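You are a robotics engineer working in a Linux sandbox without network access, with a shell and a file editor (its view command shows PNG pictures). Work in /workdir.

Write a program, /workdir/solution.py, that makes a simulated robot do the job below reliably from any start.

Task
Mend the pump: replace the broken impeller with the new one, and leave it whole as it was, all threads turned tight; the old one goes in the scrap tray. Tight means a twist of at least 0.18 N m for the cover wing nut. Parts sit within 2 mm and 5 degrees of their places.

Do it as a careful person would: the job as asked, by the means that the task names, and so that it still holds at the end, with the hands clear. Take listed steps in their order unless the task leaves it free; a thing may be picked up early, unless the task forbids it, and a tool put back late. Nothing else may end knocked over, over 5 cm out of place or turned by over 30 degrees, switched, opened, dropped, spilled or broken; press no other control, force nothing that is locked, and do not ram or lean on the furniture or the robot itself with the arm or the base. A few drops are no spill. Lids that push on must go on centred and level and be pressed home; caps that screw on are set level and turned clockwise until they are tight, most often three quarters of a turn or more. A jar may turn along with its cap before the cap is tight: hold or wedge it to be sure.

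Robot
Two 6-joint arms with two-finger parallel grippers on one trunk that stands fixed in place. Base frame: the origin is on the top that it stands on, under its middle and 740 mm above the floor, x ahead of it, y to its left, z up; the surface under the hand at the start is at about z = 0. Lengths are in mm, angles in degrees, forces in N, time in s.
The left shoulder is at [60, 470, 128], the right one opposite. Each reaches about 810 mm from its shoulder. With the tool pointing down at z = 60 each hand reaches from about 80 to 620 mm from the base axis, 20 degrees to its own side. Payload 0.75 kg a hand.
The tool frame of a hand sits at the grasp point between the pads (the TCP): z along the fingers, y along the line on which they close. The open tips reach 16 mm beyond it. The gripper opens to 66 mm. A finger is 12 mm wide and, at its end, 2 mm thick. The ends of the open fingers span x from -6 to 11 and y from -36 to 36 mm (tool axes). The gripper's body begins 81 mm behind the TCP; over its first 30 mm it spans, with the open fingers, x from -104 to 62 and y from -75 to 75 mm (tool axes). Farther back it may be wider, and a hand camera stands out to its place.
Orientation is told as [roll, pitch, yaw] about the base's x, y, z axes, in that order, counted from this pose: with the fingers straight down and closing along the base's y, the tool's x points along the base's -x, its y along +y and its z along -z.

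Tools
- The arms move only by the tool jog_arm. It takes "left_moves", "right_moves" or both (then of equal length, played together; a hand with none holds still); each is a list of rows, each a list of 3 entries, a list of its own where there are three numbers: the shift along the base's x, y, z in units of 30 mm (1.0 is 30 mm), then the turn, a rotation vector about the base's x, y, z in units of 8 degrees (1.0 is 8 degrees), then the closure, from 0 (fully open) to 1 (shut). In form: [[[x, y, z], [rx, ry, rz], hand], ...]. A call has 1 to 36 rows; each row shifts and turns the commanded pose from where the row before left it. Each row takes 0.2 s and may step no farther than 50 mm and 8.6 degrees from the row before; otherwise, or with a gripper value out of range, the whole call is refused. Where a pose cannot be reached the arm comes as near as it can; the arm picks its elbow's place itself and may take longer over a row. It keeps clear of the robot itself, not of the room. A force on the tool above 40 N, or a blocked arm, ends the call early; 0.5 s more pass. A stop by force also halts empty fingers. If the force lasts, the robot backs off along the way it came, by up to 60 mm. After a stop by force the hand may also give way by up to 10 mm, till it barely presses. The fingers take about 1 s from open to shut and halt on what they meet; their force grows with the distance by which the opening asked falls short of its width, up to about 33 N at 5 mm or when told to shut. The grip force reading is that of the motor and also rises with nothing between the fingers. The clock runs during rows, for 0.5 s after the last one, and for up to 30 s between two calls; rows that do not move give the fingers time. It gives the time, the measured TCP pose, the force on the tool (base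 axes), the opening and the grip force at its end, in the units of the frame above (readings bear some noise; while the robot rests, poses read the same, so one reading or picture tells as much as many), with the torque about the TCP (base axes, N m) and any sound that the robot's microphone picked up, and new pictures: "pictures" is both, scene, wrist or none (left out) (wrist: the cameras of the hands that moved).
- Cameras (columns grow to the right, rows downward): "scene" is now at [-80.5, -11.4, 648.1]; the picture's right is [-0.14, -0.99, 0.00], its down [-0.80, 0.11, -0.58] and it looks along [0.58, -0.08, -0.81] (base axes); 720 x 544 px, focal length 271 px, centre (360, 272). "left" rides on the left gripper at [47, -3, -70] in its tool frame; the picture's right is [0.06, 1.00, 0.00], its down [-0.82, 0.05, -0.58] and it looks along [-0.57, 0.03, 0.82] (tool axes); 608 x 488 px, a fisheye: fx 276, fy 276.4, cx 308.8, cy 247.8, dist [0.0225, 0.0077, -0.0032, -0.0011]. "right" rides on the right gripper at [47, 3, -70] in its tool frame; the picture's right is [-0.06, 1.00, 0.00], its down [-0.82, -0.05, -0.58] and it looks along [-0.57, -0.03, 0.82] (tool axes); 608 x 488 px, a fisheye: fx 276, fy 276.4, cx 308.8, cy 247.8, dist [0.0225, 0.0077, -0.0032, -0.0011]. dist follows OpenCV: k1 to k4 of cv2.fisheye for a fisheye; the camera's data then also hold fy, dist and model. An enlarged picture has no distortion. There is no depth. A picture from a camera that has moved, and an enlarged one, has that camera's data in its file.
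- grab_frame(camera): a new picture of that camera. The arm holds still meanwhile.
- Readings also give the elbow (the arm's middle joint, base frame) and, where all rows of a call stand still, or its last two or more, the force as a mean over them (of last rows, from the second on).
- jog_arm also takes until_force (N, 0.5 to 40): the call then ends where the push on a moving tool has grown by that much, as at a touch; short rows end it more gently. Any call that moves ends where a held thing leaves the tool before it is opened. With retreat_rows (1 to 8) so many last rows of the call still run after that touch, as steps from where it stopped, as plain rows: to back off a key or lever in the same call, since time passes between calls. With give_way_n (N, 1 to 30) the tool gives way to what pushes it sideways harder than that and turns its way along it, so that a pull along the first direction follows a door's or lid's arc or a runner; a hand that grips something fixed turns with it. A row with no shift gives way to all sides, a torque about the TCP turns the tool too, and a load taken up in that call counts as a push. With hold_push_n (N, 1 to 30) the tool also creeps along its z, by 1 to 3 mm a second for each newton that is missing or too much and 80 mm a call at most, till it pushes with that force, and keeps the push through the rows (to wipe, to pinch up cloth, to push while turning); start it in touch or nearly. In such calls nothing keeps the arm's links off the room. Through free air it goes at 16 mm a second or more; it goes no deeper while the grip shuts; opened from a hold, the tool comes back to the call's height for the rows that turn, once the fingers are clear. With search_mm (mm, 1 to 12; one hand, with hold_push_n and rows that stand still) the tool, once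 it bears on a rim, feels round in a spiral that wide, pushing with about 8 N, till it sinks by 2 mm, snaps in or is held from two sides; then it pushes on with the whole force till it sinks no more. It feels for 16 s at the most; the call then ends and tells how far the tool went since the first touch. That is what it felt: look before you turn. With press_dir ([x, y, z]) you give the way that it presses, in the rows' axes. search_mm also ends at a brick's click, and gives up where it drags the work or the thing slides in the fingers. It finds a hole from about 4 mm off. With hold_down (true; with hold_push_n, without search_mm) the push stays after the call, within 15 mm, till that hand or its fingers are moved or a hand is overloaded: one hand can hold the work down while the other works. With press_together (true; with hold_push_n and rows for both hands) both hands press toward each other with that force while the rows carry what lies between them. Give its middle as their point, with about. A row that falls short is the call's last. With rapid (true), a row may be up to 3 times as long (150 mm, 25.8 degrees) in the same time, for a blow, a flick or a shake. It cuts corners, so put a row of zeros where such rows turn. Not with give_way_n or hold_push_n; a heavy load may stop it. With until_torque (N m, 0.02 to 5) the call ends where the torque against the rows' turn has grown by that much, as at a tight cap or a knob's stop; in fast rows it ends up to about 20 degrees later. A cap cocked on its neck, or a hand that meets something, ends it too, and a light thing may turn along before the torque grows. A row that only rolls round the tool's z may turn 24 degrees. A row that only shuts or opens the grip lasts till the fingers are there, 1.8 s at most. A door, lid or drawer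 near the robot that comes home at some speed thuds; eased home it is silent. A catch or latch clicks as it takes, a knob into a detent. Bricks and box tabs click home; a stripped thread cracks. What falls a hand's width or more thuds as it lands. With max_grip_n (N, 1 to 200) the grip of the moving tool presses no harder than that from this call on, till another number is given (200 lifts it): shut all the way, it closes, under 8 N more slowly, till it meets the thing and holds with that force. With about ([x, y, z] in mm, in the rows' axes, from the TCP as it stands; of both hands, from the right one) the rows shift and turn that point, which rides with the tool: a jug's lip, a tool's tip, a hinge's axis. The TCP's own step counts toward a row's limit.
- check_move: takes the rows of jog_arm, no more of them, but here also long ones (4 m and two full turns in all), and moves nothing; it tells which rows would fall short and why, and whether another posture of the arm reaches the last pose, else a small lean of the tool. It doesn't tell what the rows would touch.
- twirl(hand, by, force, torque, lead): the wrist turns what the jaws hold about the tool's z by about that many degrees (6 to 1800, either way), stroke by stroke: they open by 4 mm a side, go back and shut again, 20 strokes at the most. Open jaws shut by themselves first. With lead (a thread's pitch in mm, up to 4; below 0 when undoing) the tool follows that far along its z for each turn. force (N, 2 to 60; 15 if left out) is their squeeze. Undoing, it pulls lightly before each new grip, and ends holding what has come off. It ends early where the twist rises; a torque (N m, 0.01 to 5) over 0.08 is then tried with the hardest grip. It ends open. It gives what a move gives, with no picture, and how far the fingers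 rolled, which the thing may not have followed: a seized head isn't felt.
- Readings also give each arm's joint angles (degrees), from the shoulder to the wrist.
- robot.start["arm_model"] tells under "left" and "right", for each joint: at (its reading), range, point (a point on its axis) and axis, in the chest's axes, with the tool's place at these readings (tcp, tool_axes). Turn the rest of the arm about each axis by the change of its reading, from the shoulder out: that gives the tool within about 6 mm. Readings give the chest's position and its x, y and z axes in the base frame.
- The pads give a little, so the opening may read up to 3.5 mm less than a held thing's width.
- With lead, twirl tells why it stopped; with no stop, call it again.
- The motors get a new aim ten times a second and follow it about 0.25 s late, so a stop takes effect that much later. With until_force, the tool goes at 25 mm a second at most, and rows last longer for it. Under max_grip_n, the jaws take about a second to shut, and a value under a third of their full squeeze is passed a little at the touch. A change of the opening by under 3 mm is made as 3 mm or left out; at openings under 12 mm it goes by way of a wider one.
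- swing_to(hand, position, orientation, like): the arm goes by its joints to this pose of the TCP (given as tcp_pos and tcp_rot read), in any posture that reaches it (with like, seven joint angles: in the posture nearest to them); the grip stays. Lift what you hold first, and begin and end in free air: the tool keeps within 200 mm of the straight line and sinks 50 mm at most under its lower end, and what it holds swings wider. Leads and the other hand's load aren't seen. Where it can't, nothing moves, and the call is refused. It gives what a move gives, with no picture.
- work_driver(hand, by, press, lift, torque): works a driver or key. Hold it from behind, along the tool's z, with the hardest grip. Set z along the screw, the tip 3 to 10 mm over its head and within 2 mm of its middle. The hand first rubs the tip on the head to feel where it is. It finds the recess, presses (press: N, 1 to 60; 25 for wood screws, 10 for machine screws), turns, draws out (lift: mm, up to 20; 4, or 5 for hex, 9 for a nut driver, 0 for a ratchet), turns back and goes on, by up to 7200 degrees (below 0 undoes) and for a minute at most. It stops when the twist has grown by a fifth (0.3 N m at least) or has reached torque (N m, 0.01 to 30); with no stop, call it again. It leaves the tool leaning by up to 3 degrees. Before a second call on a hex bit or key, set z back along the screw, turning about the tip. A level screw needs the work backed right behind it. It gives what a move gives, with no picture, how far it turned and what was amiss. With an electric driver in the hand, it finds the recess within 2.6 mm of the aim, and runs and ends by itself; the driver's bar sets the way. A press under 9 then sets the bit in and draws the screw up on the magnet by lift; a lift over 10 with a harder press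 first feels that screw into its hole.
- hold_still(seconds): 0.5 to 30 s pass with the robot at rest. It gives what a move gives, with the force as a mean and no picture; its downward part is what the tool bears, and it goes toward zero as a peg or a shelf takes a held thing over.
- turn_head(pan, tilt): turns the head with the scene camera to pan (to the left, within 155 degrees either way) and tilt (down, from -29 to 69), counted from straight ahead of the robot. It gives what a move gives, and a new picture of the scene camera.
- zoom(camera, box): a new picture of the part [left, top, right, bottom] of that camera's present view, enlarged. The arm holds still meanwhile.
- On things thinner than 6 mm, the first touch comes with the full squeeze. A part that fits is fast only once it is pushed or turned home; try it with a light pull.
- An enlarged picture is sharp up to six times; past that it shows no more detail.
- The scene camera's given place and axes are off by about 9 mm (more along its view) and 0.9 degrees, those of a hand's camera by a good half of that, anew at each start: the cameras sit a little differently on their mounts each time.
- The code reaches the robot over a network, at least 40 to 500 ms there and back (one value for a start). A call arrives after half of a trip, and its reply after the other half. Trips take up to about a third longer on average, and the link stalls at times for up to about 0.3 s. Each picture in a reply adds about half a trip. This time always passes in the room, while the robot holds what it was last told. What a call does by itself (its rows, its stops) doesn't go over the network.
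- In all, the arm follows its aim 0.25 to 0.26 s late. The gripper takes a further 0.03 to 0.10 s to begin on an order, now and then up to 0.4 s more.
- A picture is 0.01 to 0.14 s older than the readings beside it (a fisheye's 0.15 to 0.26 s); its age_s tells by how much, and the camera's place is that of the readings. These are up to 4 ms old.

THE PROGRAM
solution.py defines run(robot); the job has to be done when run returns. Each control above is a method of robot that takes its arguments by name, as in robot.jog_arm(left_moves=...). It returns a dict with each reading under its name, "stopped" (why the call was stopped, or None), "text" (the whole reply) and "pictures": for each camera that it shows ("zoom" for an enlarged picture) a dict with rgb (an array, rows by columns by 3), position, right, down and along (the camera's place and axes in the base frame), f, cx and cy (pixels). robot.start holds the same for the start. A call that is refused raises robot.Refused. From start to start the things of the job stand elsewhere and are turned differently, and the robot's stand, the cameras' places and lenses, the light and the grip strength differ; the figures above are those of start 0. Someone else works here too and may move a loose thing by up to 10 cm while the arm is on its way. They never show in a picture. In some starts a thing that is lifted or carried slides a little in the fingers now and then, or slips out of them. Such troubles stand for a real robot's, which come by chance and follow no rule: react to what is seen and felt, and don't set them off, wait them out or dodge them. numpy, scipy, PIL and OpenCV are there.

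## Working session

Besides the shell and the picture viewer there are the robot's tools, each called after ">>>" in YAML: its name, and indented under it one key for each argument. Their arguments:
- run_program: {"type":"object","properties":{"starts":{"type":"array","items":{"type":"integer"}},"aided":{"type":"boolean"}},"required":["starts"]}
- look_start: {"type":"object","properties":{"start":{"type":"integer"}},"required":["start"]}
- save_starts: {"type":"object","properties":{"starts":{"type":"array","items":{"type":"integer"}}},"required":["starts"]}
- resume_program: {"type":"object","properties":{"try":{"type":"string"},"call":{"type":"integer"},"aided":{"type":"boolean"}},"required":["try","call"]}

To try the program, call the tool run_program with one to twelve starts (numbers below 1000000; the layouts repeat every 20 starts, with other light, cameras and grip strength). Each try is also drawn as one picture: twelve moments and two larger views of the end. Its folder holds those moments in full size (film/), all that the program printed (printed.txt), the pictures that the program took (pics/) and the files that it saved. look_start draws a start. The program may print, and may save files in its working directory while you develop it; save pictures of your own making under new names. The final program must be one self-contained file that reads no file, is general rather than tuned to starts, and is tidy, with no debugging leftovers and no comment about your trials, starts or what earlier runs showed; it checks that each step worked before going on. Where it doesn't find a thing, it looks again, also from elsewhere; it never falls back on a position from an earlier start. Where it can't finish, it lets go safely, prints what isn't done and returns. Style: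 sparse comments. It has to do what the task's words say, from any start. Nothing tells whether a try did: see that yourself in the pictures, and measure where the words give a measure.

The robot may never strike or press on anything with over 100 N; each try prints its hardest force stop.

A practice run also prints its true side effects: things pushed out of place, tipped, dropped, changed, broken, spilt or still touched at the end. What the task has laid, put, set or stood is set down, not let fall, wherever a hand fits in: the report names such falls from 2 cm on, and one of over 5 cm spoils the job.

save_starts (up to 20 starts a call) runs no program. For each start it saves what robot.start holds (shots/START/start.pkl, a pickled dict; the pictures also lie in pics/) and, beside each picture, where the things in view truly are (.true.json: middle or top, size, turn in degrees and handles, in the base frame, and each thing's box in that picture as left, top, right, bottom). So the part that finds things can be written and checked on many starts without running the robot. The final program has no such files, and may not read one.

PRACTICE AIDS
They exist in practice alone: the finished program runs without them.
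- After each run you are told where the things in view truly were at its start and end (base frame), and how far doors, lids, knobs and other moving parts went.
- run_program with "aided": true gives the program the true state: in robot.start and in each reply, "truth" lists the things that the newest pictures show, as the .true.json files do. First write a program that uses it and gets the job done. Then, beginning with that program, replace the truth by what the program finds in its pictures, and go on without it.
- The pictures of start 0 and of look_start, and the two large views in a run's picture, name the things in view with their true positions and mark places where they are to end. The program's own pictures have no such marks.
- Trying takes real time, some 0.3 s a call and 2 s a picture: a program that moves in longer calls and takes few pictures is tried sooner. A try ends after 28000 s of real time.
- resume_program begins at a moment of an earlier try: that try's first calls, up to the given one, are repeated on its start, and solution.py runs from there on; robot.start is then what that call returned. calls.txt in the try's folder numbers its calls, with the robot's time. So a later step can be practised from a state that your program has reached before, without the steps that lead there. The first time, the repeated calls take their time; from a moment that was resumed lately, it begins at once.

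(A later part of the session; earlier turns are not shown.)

```bash
cd /workdir; ls; cat mk.sh; wc -l src/*.py; cat src/a_base.py src/b_arm.py
```

```text
b.sh
build.sh
lg
mk.sh
old
pics
runs
shots
solution.py
src
start0
tmp
#!/bin/bash
# mk.sh [resume checkpoint|-] [until] [tries] [finish] [extra file]
cd /workdir; R=${1:--}; [ "$R" = - ] && R=None || R="'/workdir/runs/$R'"
echo "RESUME, UNTIL, TRIES, FINISH = $R, ${2:-99}, ${3:-5}, ${4:-1}" > tmp/cfg.py
./build.sh src/a_base.py src/b_arm.py src/c_sight.py src/d_parts.py src/e_hand.py src/f_find.py src/g_job.py src/x_dev.py tmp/cfg.py src/y_run.py $5; python3 -c "import solution" && python3 -m pyflakes solution.py 2>/dev/null | head
  104 src/a_base.py
  250 src/b_arm.py
  279 src/c_sight.py
  195 src/d_parts.py
   94 src/dev.py
  202 src/e_hand.py
  169 src/f_find.py
  449 src/g_job.py
   21 src/kin0.py
  104 src/vis0.py
   69 src/x_dev.py
   20 src/y_run.py
 1956 total
import itertools

import cv2
import numpy as np
from scipy.optimize import least_squares
from scipy.spatial import ConvexHull
from scipy.spatial.transform import Rotation as Rot

DOWN = np.diag([-1.0, 1.0, -1.0])
JOINTS = [0, 1, 3, 4, 5, 6]
GOOD = 0.55


class Failed(Exception):
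    pass


class Stopped(Failed):
    pass


def norm(v):
    return float(np.linalg.norm(v))


def unit(v):
    return np.asarray(v, float) / (norm(v) + 1e-12)


def wrap(angle, period=360.0):
    return (angle + period / 2) % period - period / 2


def rot(vector):
    return cv2.Rodrigues(np.radians(np.asarray(vector, float)))[0]


def rotvec(R):
    return Rot.from_matrix(R).as_rotvec(degrees=True)


def rz(angle):
    return rot([0, 0, angle])


def turn_onto(a, b):
    axis = np.cross(unit(a), unit(b))
    return rot(unit(axis) * np.degrees(np.arctan2(norm(axis), unit(a) @ unit(b))))


def pose(p=(0, 0, 0), R=None):
    T = np.eye(4)
    T[:3, 3] = p
    if R is not None:
        T[:3, :3] = R
    return T


def up(dz):
    return pose((0, 0, dz))


def inv(T):
    return pose(-T[:3, :3].T @ T[:3, 3], T[:3, :3].T)


def apply(T, points):
    return np.asarray(points, float) @ T[:3, :3].T + T[:3, 3]


def nudge(x):
    return pose(x[:3], rot(x[3:]))


def gap(A, B):
    return np.r_[A[:3, 3] - B[:3, 3], rotvec(A[:3, :3] @ B[:3, :3].T)]


def heading(T):
    return float(np.degrees(np.arctan2(T[1, 0] - T[0, 1], T[0, 0] + T[1, 1])))


def lean(T):
    return float(np.degrees(np.arccos(np.clip(T[2, 2], -1, 1))))


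def upright(p, yaw=0.0):
    return pose(p, rz(yaw))


def spun(angle):
    return pose(R=rz(angle))


def levelled(T, pivot=0.0):
    """The same pose without its lean, which is taken out about a point on its axis."""
    return upright(apply(T, [0, 0, pivot]) - [0, 0, pivot], heading(T))


def nearest_rotation(M):
    u, _, v = np.linalg.svd(M)
    return u @ v


from a_base import *

class Chain:
    def __init__(self, model, chest):
        self.at = np.array(model['at'])[JOINTS]
        self.points = np.array(model['point'])[JOINTS] + chest
        self.axes = np.array([unit(model['axis'][j]) for j in JOINTS])
        self.home = pose(np.array(model['tcp']) + chest, nearest_rotation(np.array(model['tool_axes']).T))

    def walk(self, q):
        T, axes, points = np.eye(4), [], []
        for axis, point, angle in zip(self.axes, self.points, q - self.at):
            axes.append(T[:3, :3] @ axis)
            points.append(apply(T, point))
            R = rot(axis * angle)
            T = T @ pose(point - R @ point, R)
        return T @ self.home, np.array(axes), np.array(points)

    def forward(self, q):
        return self.walk(q)[0]

    def jacobian(self, q, tip=(0, 0, 0)):
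        T, axes, points = self.walk(q)
        return np.vstack([np.radians(np.cross(axes, apply(T, tip) - points).T), axes.T])

    def inverse(self, T, q):
        q, weight = np.array(q, float), np.array([1, 1, 1, 5, 5, 5.0])
        for _ in range(40):
            J = self.jacobian(q) * weight[:, None]
            step = np.linalg.solve(J.T @ J + 0.005 * np.eye(6), J.T @ (weight * gap(T, self.forward(q))))
            q += step * min(1, 20 / (np.abs(step).max() + 1e-9))
            if np.abs(step).max() < 2e-3:
                break
        return q


def tool_pose(spec):
    """A spec is [x, y, z, lean about x, lean about y, yaw]; its yaw counts whole turns."""
    return pose(spec[:3], rot([spec[3], spec[4], 0]) @ rz(spec[5]) @ DOWN)


def tool_spec(T, near_yaw):
    tilt = turn_onto([0, 0, -1], T[:3, 2])
    yaw = heading(tilt.T @ T[:3, :3] @ DOWN)
    return np.r_[T[:3, 3], rotvec(tilt)[:2], near_yaw + wrap(yaw - near_yaw)]


def above(spec, height):
    return np.r_[spec[:2], spec[2] + height, spec[3:]]


def closure_for(width):
    return float(np.clip(1 - width / 66, 0, 1))


class Arm:
    """One arm, driven by joint angles with its friction fed forward."""

    FRICTION = np.array([0.13, 1.10, 0.33, 0.14, 0.16, 0.18])
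    SAG = np.array([0.0, -0.55, 0.15, 0.0, -0.75, 0.0])
    JITTER = np.array([0.07, 0.12, 0.17, 0.09, 0.15, 0.12])
    STIFFNESS = np.array([0.75, 1.8, 3.7, 0.4, 0.45, 0.12])
    REACH = 601.0
    ROLL = 168.0

    def __init__(self, link, side):
        self.link, self.side = link, side
        start = link.robot.start
        self.chain = Chain(start['arm_model'][side], np.array([0, 0, round(start['chest position'][2])]))
        self.sign = np.sign(self.chain.axes[0, 2])
        self.shoulder = self.chain.points[1]
        self.offsets, self.base = np.zeros(6), np.zeros(3)
        self.q = self.chain.at.copy()
        self.read(start)
        self.aim = pose(self.reported[:3, 3], DOWN) if lean(self.reported @ pose(R=DOWN)) < 3 else self.reported
        self.closure = 0.0
        self.bias, self.held, self.doubt = self.SAG.copy(), self.q.copy(), np.full(6, 0.2)

    def read(self, reply):
        R = Rot.from_euler('xyz', reply[self.side + '_tcp_rot'], degrees=True).as_matrix()
        self.reported = pose(reply[self.side + '_tcp_pos'], R @ DOWN)
        angles = np.array(reply[self.side + '_joint angles'])[JOINTS]
        fine = np.linalg.solve(self._normal(angles), self._weighted(angles).T @ (
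            gap(self.reported, self.chain.forward(angles)) * [10, 10, 10, 25, 25, 25]))
        self.q = angles + fine
        self.width = reply[self.side + '_gripper_width']
        self.force = np.array(reply.get(self.side + '_mean force', reply[self.side + '_ft_force']))
        self.moment = np.array(reply[self.side + '_moment'])

    def _weighted(self, q):
        return self.chain.jacobian(q) * np.array([10, 10, 10, 25, 25, 25.0])[:, None]

    def _normal(self, q):
        J = self._weighted(q)
        return J.T @ J + 400 * np.eye(6)

    def tool(self, q=None):
        return pose(self.base) @ self.chain.forward((self.q if q is None else q) + self.offsets)

    def spec(self, q=None):
        q = self.q if q is None else q
        return tool_spec(self.tool(q), self.sign * (q[0] - q[5]))

    def bearing(self, p):
        """The yaw at which the wrist's roll is in the middle of its range, with the tool over p."""
        d = np.asarray(p)[:2] - self.shoulder[:2]
        return float(np.degrees(np.arctan2(d[1], d[0])))

    def stretch(self, spec):
        T = tool_pose(spec)
        wrist = self.chain.walk(self.q)[2][4]
        return norm(apply(T, [0, 0, -norm(wrist - self.chain.forward(self.q)[:3, 3])]) - self.base - self.shoulder)

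    def solve(self, spec, seed=None):
        seed = np.array(self.q if seed is None else seed)
        seed[0] = self.sign * self.bearing(spec)
        seed[5] = seed[0] - self.sign * spec[5]
        seed[2] = max(seed[2], 30)
        return self.chain.inverse(pose(-self.base) @ tool_pose(spec), seed + self.offsets) - self.offsets

    def reaches(self, spec, margin=0.0):
        if self.stretch(spec) > 612:
            return False
        q = self.solve(spec)
        points = self.chain.walk(q)[2]
        return (norm(gap(self.tool(q), tool_pose(spec))) < 0.3 and norm(points[4] - points[1]) < self.REACH - margin
                and q[2] > 12 and abs(q[5]) < self.ROLL + 3 and -100 < q[4] < 123 and -95 < q[1] < 66)

    def within_reach(self, spec):
        """The same place, with the tool leaning outward as far as the arm's length asks for."""
        out = rz(self.bearing(spec)) @ [0, -1, 0]
        for angle in range(0, 41, 2):
            leaning = np.asarray(spec, float) + np.r_[0, 0, 0, angle * out[:2], 0]
            if self.stretch(leaning) < self.REACH:
                return leaning
        raise Failed('the %s arm does not reach that far' % self.side)

    def drive(self, aims, closures=None, **options):
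        """Sends joint aims as rows; returns the last reply."""
        limit = 24.0 if options.get('rapid') else 8.2
        rows, poses, last = [], [], self.aim
        for q, self.closure in zip(aims, closures or [self.closure] * len(aims)):
            T = self.chain.forward(q + self.bias)
            d = gap(T, last)
            n = int(max(norm(d[:3]) / 45, norm(d[3:]) / limit)) + 1
            rows += [[(d[:3] / 30 / n).tolist(), (d[3:] / 8 / n).tolist(), float(self.closure)]] * n
            poses += [T] * n
            last = T
        for k in range(0, len(rows), 36):
            reply = self.link.call('jog_arm', **{self.side + '_moves': rows[k:k + 36]}, pictures='none', **options)
            self.aim = poses[k:k + 36][-1]
            if reply['stopped']:
                self.forget()
                raise Stopped(reply['stopped'])
        return reply

    def forget(self):
        """After a stop the robot's command lies somewhere near where the arm stands."""
        self.aim, self.held = self.chain.forward(self.q + self.bias), self.q.copy()
        self.doubt = np.full(6, 1.0)

    def follow(self, path, learn=True, load=0.0, rest=1, **options):
        """Plays joint waypoints; a joint that has nowhere to go keeps its aim."""
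        path = np.array(path)
        steps = np.diff(np.vstack([self.q, path]), axis=0)
        sense = np.zeros_like(steps)
        for k in range(len(path)):
            ahead = steps[k:k + 3].sum(0)
            sense[k] = np.where(np.abs(ahead) > 0.02, np.sign(ahead), sense[k - 1] if k else 0)
        moved = sense[-1] != 0
        aims = np.where(sense != 0, path + sense * self.FRICTION, self.held) + load
        reply = self.drive(list(aims) + [aims[-1]] * rest, **options)
        self.doubt += 2e-4 * np.abs(steps).sum() ** 2 / (1 + np.abs(steps).sum() / 40) + 1e-3
        self.held = np.where(moved, path[-1], self.held)
        if learn:
            gain = moved * self.doubt / (self.doubt + self.JITTER ** 2)
            shift = gain * np.clip(path[-1] - self.q, -3, 3)
            self.bias, self.held, self.doubt = self.bias + shift, self.held - shift, self.doubt * (1 - gain)
        return reply

    def line(self, specs, pace=28.0, spin=8.0):
        here, q, path = self.spec(), self.q, []
        for spec in specs:
            d = np.asarray(spec, float) - here
            n = int(max(norm(d[:3]) / pace, norm(d[3:]) / spin)) + 1
            for k in range(1, n + 1):
                q = self.solve(here + d * k / n, q)
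                path.append(q)
            here = here + d
        return path

    def go(self, *specs, pace=28.0, spin=8.0, **options):
        if spin > 8:
            options['rapid'] = True
        return self.follow(self.line(specs, pace, spin), **options)

    def settle(self, spec, tip=(0, 0, 0), within=(0.4, 1.0, 0.7, 1.0), tries=10):
        """Trims the pose with as few joints as help; within: sideways, height, lean, yaw."""
        goal = tool_pose(spec) @ pose(tip)
        scale = np.array(within, float)[[0, 0, 1, 2, 2, 3]]
        for k in range(tries + 1):
            e = gap(goal, self.tool() @ pose(tip)) / scale
            miss = max(norm(e[:2]), abs(e[2]), norm(e[3:5]), abs(e[5]))
            if miss < 1 + 0.06 * k or k == tries:
                self.trims = k
                return miss
            if k > 1 and norm(e[:3] * scale[:3]) > 6:
                raise Failed('the %s arm is held back' % self.side)
            J = self.chain.jacobian(self.q + self.offsets, tip) / scale[:, None]
            noise = ((J * self.JITTER) ** 2).sum(0)
            best, step = np.inf, None
            for use in itertools.product((False, True), repeat=6):
                use = np.array(use)
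                if use.any():
                    x = np.zeros(6)
                    x[use] = np.linalg.solve(J[:, use].T @ J[:, use] + 0.1 * np.eye(use.sum()), J[:, use].T @ e)
                    cost = ((e - J @ x) ** 2).sum() + noise[use].sum()
                    if cost < best:
                        best, step = cost, x
            n = int(np.abs(step).max() / 2) + 1
            self.follow([self.q + step * (i + 1) / n for i in range(n)])

    def jaws(self, width):
        self.closure = closure_for(width)
        self.drive([self.held])

    def roll(self, angle, width=None, step=23.0, **options):
        """Takes the opening, then turns the last joint alone, counter-clockwise seen from above."""
        closure = self.closure if width is None else closure_for(width)
        turn = np.r_[np.zeros(5), -self.sign * angle]
        n = int(abs(angle) / step) + 1
        shares = [0] * (2 * (width is not None)) + [k / n for k in range(1, n + 1)] + [1]
        start, self.held = self.held, self.held + turn
        if step > 8:
            options['rapid'] = True
        return self.drive([start + turn * share for share in shares], [self.closure] + [closure] * (len(shares) - 1), **options)

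    def effort(self, force, tip=(0, 0, 0)):
        """By how much the joints' aims have to lead for the tool to exert this force."""
        return np.degrees(self.chain.jacobian(self.q + self.offsets, tip)[:3].T @ force) / 1000 / self.STIFFNESS

    def bear(self, force, tip=(0, 0, 0)):
        """Makes the tool exert this force where it stands."""
        self.drive([self.held + self.effort(force, tip)] * 3)

    def ease(self):
        self.held = self.q.copy()
        self.drive([self.held] * 2)
```

```bash
cd /workdir; cat src/e_hand.py src/f_find.py
```

```text
from b_arm import *
from d_parts import *


def camera_pose(picture):
    return pose(picture['position'], nearest_rotation(np.stack([picture[k] for k in ('right', 'down', 'along')], 1)))


def whitener(found, floor, about):
    """Weights for a fitted pose's error, with a least uncertainty that holds about the given point."""
    lever = np.eye(6)
    lever[:3, 3:] = np.radians(np.cross(about, np.eye(3)).T)
    spread = 4 * np.linalg.inv(found.information + 1e-4 * np.eye(6)) + lever @ np.diag(floor) ** 2 @ lever.T
    return np.linalg.cholesky(np.linalg.inv(spread)).T


class Hand(Arm):
    """An arm with its camera, calibrated on the fingers and on the pump."""

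    def __init__(self, link, side):
        super().__init__(link, side)
        self.mount = self.given_mount = inv(self.reported) @ camera_pose(link.robot.start['pictures'][side])
        self.sightings, self.finger_sighting, self.calibrated = [], None, False
        self.part, self.grasp, self.way_back = None, None, None
        self.home = np.r_[250, 360 * np.sign(self.shoulder[1]), 220, 0, 0, 0]
        self.home[5] = self.bearing(self.home)

    def view(self, picture, q=None):
        return View(picture, self.tool(q) @ self.mount, [(finger_solids(self.width), self.tool(q))])

    def look(self):
        return self.view(self.link.call('grab_frame', camera=self.side)['pictures'][self.side])

    def peer(self, p, radius):
        """An enlarged view round a point."""
        view = self.view(self.link.robot.start['pictures'][self.side])
        box = zoom_box(view, p, radius)
        return self.view(self.link.call('zoom', camera=self.side, box=box)['pictures']['zoom'])

    def find_fingers(self, pictures):
        views = [View(picture, self.mount) for picture in pictures]
        items = [(finger_edges(self.width), pose())]
        starts = [pose()]
        if self.finger_sighting is None:
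            points, _, normals = views[0].outline(items)
            shifts = np.array(list(itertools.product(np.arange(-22, 23, 2.0), repeat=3)))
            scores = sum(view.score(view.project(points + shifts[:, None]), normals, 5) for view in views)
            starts = [pose(shifts[k]) for k in best_few(scores, shifts, 4, 5)]
        found = max((fit(views, items, T, [9, 9, 9, 0.7, 0.7, 0.7]) for T in starts), key=quality)
        note(self.side, 'fingers', found.quality)
        if found.quality > GOOD:
            self.finger_sighting = (inv(self.mount) @ found.T, whitener(found, [0.15, 0.1, 0.3, 0.1, 0.15, 0.4], [4, 0, 10]))
            self.mount = inv(found.T) @ self.mount
        return found

    def adjust(self, pump):
        """Fits the joints' zero points, the arm's foot and the camera's mount to all sightings."""
        def unpack(x):
            return x[:6], x[6:9], self.given_mount @ nudge(x[9:])

        def errors(x):
            offsets, base, mount = unpack(x)
            out = [x / ([3] * 6 + [15, 15, 2] + [7] * 3 + [0.6] * 3)]
            if self.finger_sighting:
                out.append(self.finger_sighting[1] @ gap(inv(mount @ self.finger_sighting[0]), np.eye(4)))
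            for q, seen, weight in self.sightings:
                out.append(weight @ gap(inv(pose(base) @ self.chain.forward(q + offsets) @ mount @ seen) @ pump, np.eye(4)))
            return np.concatenate(out)

        solved = least_squares(errors, np.zeros(15), loss='soft_l1', f_scale=2)
        self.offsets, self.base, self.mount = unpack(solved.x)
        return norm(solved.fun[15:]) / np.sqrt(max(len(solved.fun) - 15, 1))

    def circle(self, middle):
        """Pictures of a point from several sides, each with the joint angles at which it was taken."""
        bearing, shots = self.bearing(middle), []
        for yaw, out, aside, height in ((0, 0, 0, 105), (-65, 0, 14, 95), (-130, -6, -8, 95), (-40, -16, 0, 130),
                                        (20, 12, 0, 85), (65, 0, -14, 95), (130, -6, 8, 95), (90, -8, 14, 100)):
            axis = rz(bearing) @ rot([aside, out, 0]) @ [0, 0, 1]
            for back in np.arange(0, 0.5, 0.04):
                d = unit(axis - back * rz(bearing)[:, 0])
                spec = tool_spec(pose(middle + height * d, turn_onto([0, 0, 1], d) @ rz(bearing + yaw) @ DOWN), bearing + yaw)
                if self.reaches(spec, 12):
                    break
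            self.go(spec, spin=18, rest=2)
            shots.append((self.link.call('grab_frame', camera=self.side)['pictures'][self.side], self.q))
        return shots

    def sight(self, shot, items, pump, radius):
        view, sigma, reaches = self.view(*shot), [30, 30, 30, 6, 6, 6], (6, 4, 3, 2, 1.2, 0.8, 0.5)
        fits = [fit([view], items, pump, sigma, reaches)]
        if fits[0].quality < 0.75:
            starts = sweep(view, items, [pump @ spun(angle) for angle in (0, -4, 4)], radius, 4)
            fits += [fit([view], items, T, sigma, reaches) for T in starts]
            for _ in range(2):
                fits = [fit([view], items, found.T, sigma, reaches) for found in sorted(fits, key=quality)[-3:]]
        found = max(fits, key=quality)
        note(self.side, 'cal', round(found.quality, 2), gap(found.T @ up(100), pump @ up(100)))
        return found.quality, (shot[1], inv(view.T) @ found.T, whitener(found, [0.25] * 3 + [0.1] * 3, [0, 0, 100]))

    def calibrate(self, items, pump, shots):
        self.sightings, best = [], 0.0
        self.find_fingers([picture for picture, _ in shots])
        self.adjust(pump)
        for shot in shots:
            merit, sighting = self.sight(shot, items, pump, 50)
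            if merit > best:
                best, self.sightings = merit, [sighting]
            if best > 0.78:
                break
        for _ in range(2 * (best > GOOD)):
            self.adjust(pump)
            seen = [self.sight(shot, items, pump, 12) for shot in shots]
            self.sightings = [sighting for merit, sighting in seen if merit > max(GOOD, 0.8 * best)]
        misfit = self.adjust(pump)
        note(self.side, 'misfit', misfit, self.offsets, self.base, gap(inv(self.given_mount) @ self.mount, np.eye(4)))
        self.calibrated = len(self.sightings) >= 5 and misfit < 2.5 and self.finger_sighting is not None

    def distance(self, T):
        return norm(T[:2, 3] - self.shoulder[:2])

    def spec_for(self, T, grasp, period, yaw=None):
        """The tool's spec for a part at T, which may be turned by whole periods to bring the tool near this yaw."""
        yaw = self.bearing(T[:3, 3]) if yaw is None else yaw
        off = tool_spec(T @ inv(grasp), yaw)[5] - yaw
        return tool_spec(T @ spun(wrap(off, period) - off) @ inv(grasp), yaw)

    def rise(self, height, pace=12.0, **options):
        goal = self.spec()
        goal[2] += height
        self.go(self.within_reach(goal), pace=pace, **options)
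        return goal[2] - self.spec()[2]

    def travel(self, goal, skyline=160.0):
        """Goes up, across and down, with all that hangs below the tool over the skyline."""
        here = self.spec()
        hang = max(16.0, self.grasp[2, 3] + 2 if self.part else 0)
        way = [np.r_[spec[:2], max(spec[2], skyline + hang), spec[3:]] for spec in (here, here, goal, goal)]
        if norm(goal[:2] - here[:2]) < 15 and abs(goal[5] - here[5]) < 10:
            way = []
        self.go(*map(self.within_reach, way + [goal]), spin=18, rest=2)

    def park(self):
        if self.way_back:
            for q in self.way_back:
                self.swing(q, learn=False)
            self.way_back, self.doubt = None, np.full(6, 1.0)
        if norm(self.spec()[:3] - self.home[:3]) > 30:
            self.travel(self.home)

    def swing(self, goal, step=5.0, **options):
        n = int(np.abs(goal - self.q).max() / step) + 1
        self.follow([self.q + (goal - self.q) * k / n for k in range(1, n + 1)], **options)

    def flat_joints(self, p, contact):
        """Joint angles that bring a point of the tool to p, with the fingers pointing outward and nearly level."""
        def joints(x):
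            return np.r_[x[:3], 0, x[3], -self.offsets[5] - self.offsets[3]]

        def errors(x):
            T = self.tool(joints(x))
            return np.r_[apply(T, contact) - p, 200 * (T[2, 2] + np.sin(np.radians(13)))]

        return joints(least_squares(errors, [self.sign * self.bearing(p), -20, 120, -40]).x)


class Head:
    def __init__(self, link):
        self.link, self.picture = link, link.robot.start['pictures']['scene']

    def look(self, **turn):
        reply = self.link.call('turn_head', **turn) if turn else self.link.call('grab_frame', camera='scene')
        self.picture = reply['pictures']['scene']
        return View(self.picture, camera_pose(self.picture))

    def peer(self, p, radius):
        view = View(self.picture, camera_pose(self.picture))
        return View(self.link.call('zoom', camera='scene', box=zoom_box(view, p, radius))['pictures']['zoom'], view.T)


def zoom_box(view, p, radius):
    half = np.clip(radius * view.scale(p), view.size[0] / 12, view.size[1] / 2 - 1)
    half = np.array([half * (view.size[0] / view.size[1] if view.dist is None else 1), half])
    middle = np.clip(view.project(p), half, view.size - half - 1)
    return [int(v) for v in (*(middle - half), *(middle + half))]


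class Link:
    def __init__(self, robot):
        self.robot, self.heard = robot, ''
        self.hands = [Hand(self, side) for side in ('left', 'right')]
        self.head = Head(self)

    def call(self, name, **arguments):
        reply = getattr(self.robot, name)(**arguments)
        self.heard += reply['text'].partition('heard:')[2].partition('\n')[0]
        for hand in self.hands:
            if hand.side + '_tcp_pos' in reply:
                hand.read(reply)
        return reply


from e_hand import *


class Bench:
    """What is known of the things on the table, and the ways to find them."""

    def __init__(self, robot):
        self.link = Link(robot)
        self.hands, self.head = self.link.hands, self.link.head
        self.nuts, self.cover, self.screen, self.cap = [Nut(60), Nut(-60)], Cover(), Screen(), Cap()
        self.old, self.new = OldImpeller(), NewImpeller(mounted=False)
        self.parts = self.nuts + [self.cover, self.screen, self.cap, self.old, self.new]
        self.pump, self.tray = Pump(self.parts), Tray()

    def other(self, hand):
        return self.hands[hand is self.hands[0]]

    def lying(self, but=None):
        busy = [but] + [hand.part for hand in self.hands]
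        return [part for part in self.parts if part.local is None and not part.lost and part not in busy]

    def in_the_way(self, thing):
        return [] if thing is self.pump or self.pump.lost else carried(self.pump.items(), self.pump.T)

    def examine(self, thing, centre, radius):
        """Looks for a thing in an enlarged scene picture round a point on the table."""
        view = self.head.peer(centre + [0, 0, thing.height / 2], radius + 1.3 * thing.radius)
        others = self.in_the_way(thing)
        starts = sweep(view, thing.items(), [upright(centre, angle) for angle in thing.turns()], radius, 4, others)
        found = best_fit(view, thing.items(), starts, [10, 10, 8, 1, 1, 8], others)
        keep('examine', view, thing=type(thing).__name__, T=found.T, quality=found.quality)
        note('examine', thing.name, centre, round(found.quality, 2), found.T[:3, 3], round(heading(found.T)), thing.has_its_colour(view, found.T))
        if found.quality > GOOD and thing.has_its_colour(view, found.T):
            middle = np.array([0, 0, 0.6 * thing.height])
            T = upright(view.on_plane(view.project(apply(found.T, middle)), middle[2] + thing.floor) - middle, heading(found.T))
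            if all(norm(part.T[:2, 3] - T[:2, 3]) > 15 for part in self.lying(thing)):
                return T
        return None

    def hunt(self, thing):
        """Searches the table with the scene camera: the likeliest places first, then outward from where it last was."""
        for hand in self.hands:
            hand.park()
        grid = np.array(list(itertools.product(range(-40, 500, 100), range(-400, 401, 100), [2])), float)
        grid = grid[np.argsort(np.linalg.norm(grid - thing.T[:3, 3], axis=1))]
        for turn in ({}, {'pan': 25, 'tilt': 60}, {'pan': -25, 'tilt': 60}):
            view, places = self.head.look(**turn), []
            if thing.radius > 20:
                poses = [upright((250, y, 0), angle) for y in (-220, 220) for angle in range(0, min(thing.period, 180), 12)]
                likely = sweep(view, thing.items(), poses, 220, 12, self.in_the_way(thing))
                places = [(T[:3, 3] + [0, 0, 2], 20) for T in likely if thing.has_its_colour(view, T)]
            for centre, radius in places + [(centre, 55) for centre in grid if view.inside(view.project(centre))]:
                T = self.examine(thing, centre, radius)
                if T is not None:
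                    thing.T, thing.lost = T, False
                    return
        raise Failed('the %s cannot be found' % thing.name)

    def need(self, thing):
        if thing.lost:
            self.hunt(thing)
        return thing.T

    def seat(self, part):
        return self.need(self.pump) @ (part.seat if part.local is None else part.local)

    def able_hands(self, part, T):
        """The hands that can work at the part's seat, the one nearest to T first."""
        able = [hand for hand in self.hands
                if hand.reaches(above(hand.spec_for(self.seat(part), part.grasp, 1), part.entry + 12), 4)]
        able = able or [min(self.hands, key=lambda hand: hand.distance(self.seat(part)))]
        return sorted(able, key=lambda hand: hand.distance(T))

    def hand_for(self, part, T):
        return self.able_hands(part, T)[0]

    def sight_pump(self, hand):
        """The pump's pose as this hand's camera sees it now."""
        view = hand.look()
        if hand.part:
            view.blinds.append((hand.part.shape, hand.tool() @ hand.grasp))
        if self.other(hand).way_back:
            view.blinds.append((finger_solids(0), self.other(hand).tool()))
        found = scan(view, self.pump.items(), self.pump.T, [4, 4, 1, 0.3, 0.3, 3], 14, (0, -4, 4, -8, 8))
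        keep('pump', view, T=found.T, quality=found.quality)
        note('pump', round(found.quality, 2), gap(found.T @ up(105), self.pump.T @ up(105)))
        if found.quality < GOOD:
            self.pump.lost = True
            raise Failed('the pump is not where it was')
        T = levelled(found.T, 105)
        self.pump.T = upright(T[:3, 3] * [1, 1, 0], heading(T))
        return T

    def sight_part(self, hand, part, T, radius, sigma=(4, 4, 1.5, 0.4, 0.4, 8)):
        view = hand.peer(apply(T, [0, 0, part.height / 2]), 1.15 * part.radius + radius)
        found = scan(view, part.items(), T, sigma, radius, wrap(part.turns(), part.period))
        keep('part', view, thing=type(part).__name__, T=found.T, quality=found.quality)
        note('part', part.name, round(found.quality, 2), gap(found.T, T))
        return found.T if found.quality > GOOD and part.has_its_colour(view, found.T) else None

    def sight_held(self, hand):
        """Measures how the part lies in the fingers."""
        part, T = hand.part, hand.tool() @ hand.grasp
        if hand.width < part.width - 5:
            raise Failed('the %s has slipped out' % part.name)
        view, sigma = hand.peer(apply(T, [0, 0, part.height / 2]), 1.1 * part.radius + 10), [3, 3, 2, 2, 2, 6]
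        found = fit([view], part.items(), T, sigma)
        if found.quality < 0.72:
            swung = [hand.tool() @ nudge([0, 0, 12, 0, angle, 0]) @ up(-12) @ hand.grasp for angle in (0, -7, 7, -15, 15, -25, 25)]
            starts = [start for S in swung for start in slide(view, part.items(), S, int(4 * view.scale(T[:3, 3])) * 2, 1)]
            found = max(found, best_fit(view, part.items(), starts, [3, 3, 3, 4, 4, 8]), key=quality)
        keep('held', view, thing=type(part).__name__, T=found.T, quality=found.quality)
        note('held', part.name, round(found.quality, 2), gap(inv(hand.tool()) @ found.T, hand.grasp), 'width', hand.width)
        if found.quality > GOOD:
            hand.grasp = inv(hand.tool()) @ found.T
        return found.quality > GOOD

    def survey(self, part):
        """Points on the table, and how far each is from anything but bare wood."""
        view = self.head.look()
        x, y = np.meshgrid(np.arange(-60, 480, 4.0), np.arange(-440, 440, 4.0), indexing='ij')
        points = np.stack([x, y, 0 * x], -1)
        pixels = view.project(points)
        hue = np.diff(np.log(view.sample(cv2.GaussianBlur(view.rgb.astype(np.float32), (0, 0), 1), pixels) + 6), axis=-1)
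        seen = view.inside(pixels)
        bare = seen & (np.linalg.norm(hue - np.median(hue[seen & (x < 250) & (abs(y) < 330)], 0), axis=-1) < 0.2)
        room = 4 * cv2.distanceTransform(np.pad(bare, 1).astype(np.uint8), cv2.DIST_L2, 5)[1:-1, 1:-1]
        keep('spot', view, bare=bare)
        points, room = points.reshape(-1, 3), room.ravel()
        for thing in self.lying(part) + [self.pump]:
            room = np.minimum(room, np.linalg.norm(points - thing.T[:3, 3], axis=1) - thing.radius - 8)
        return points, room

    def best_spot(self, points, room, part, hands):
        size, middle = max(part.radius, 18), self.pump.T[:3, 3]
        reach = np.array([np.linalg.norm(points[:, :2] - hand.shoulder[:2], axis=1) for hand in hands])
        cost = np.abs(reach - 310).max(0) + 0.6 * np.linalg.norm(points - middle, axis=1)
        cost += 8 * np.maximum(size + 28 - room, 0) + 3 * np.abs(points[:, 0] - np.clip(points[:, 0], 50, middle[0]))
        usable = ((room > size + 10) & (reach.min(0) > 215) & (reach.max(0) < 555)
                  & (np.linalg.norm(points, axis=1) > 125) & (points[:, 0] < middle[0] + 70))
        for p in points[usable][np.argsort(cost[usable])]:
            specs = [hand.spec_for(pose(p), part.grasp, 1) for hand in hands]
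            if all(self.has_room(spec, part) and hand.reaches(spec, 10) for hand, spec in zip(hands, specs)):
                return p
        return None

    def free_spot(self, part, hands):
        """A bare place at which these hands can set the part down; room is left for the cover and for a handover."""
        points, room = self.survey(part)
        later = [(self.new, self.hands)] if len(hands) == 1 else []
        if self.cover.local is not None and part is not self.cover:
            later.append((self.cover, [self.hand_for(self.cover, self.pump.T)]))
        rooms = [room]
        for thing, users in later[::-1]:
            p = self.best_spot(points, rooms[-1], thing, users)
            if p is not None:
                rooms.append(np.minimum(rooms[-1], np.linalg.norm(points - p, axis=1) - thing.radius - 14))
        spots = (self.best_spot(points, room, part, hands) for room in rooms[::-1])
        return next((p for p in spots if p is not None), None)

    def has_room(self, spec, part):
        """Whether the gripper's body stays clear of the pump and of the robot's trunk."""
        stud = 132 if part.level > 104 else 120
        posts = [((0, 0, 108), 50), ((60, 0, stud), 22), ((-60, 0, stud), 22), ((0, 0, 148 if part.level > 104 else 108), 24)]
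        for top, radius in [(apply(self.pump.T, p), r) for p, r in posts] + [(np.array([0, 0, 700.0]), 35)]:
            p = apply(inv(tool_pose(spec)), top)
            if p[2] < -81 and norm(p[:2] - np.clip(p[:2], (-104, -75), (62, 75))) < radius:
                return False
        return True
```

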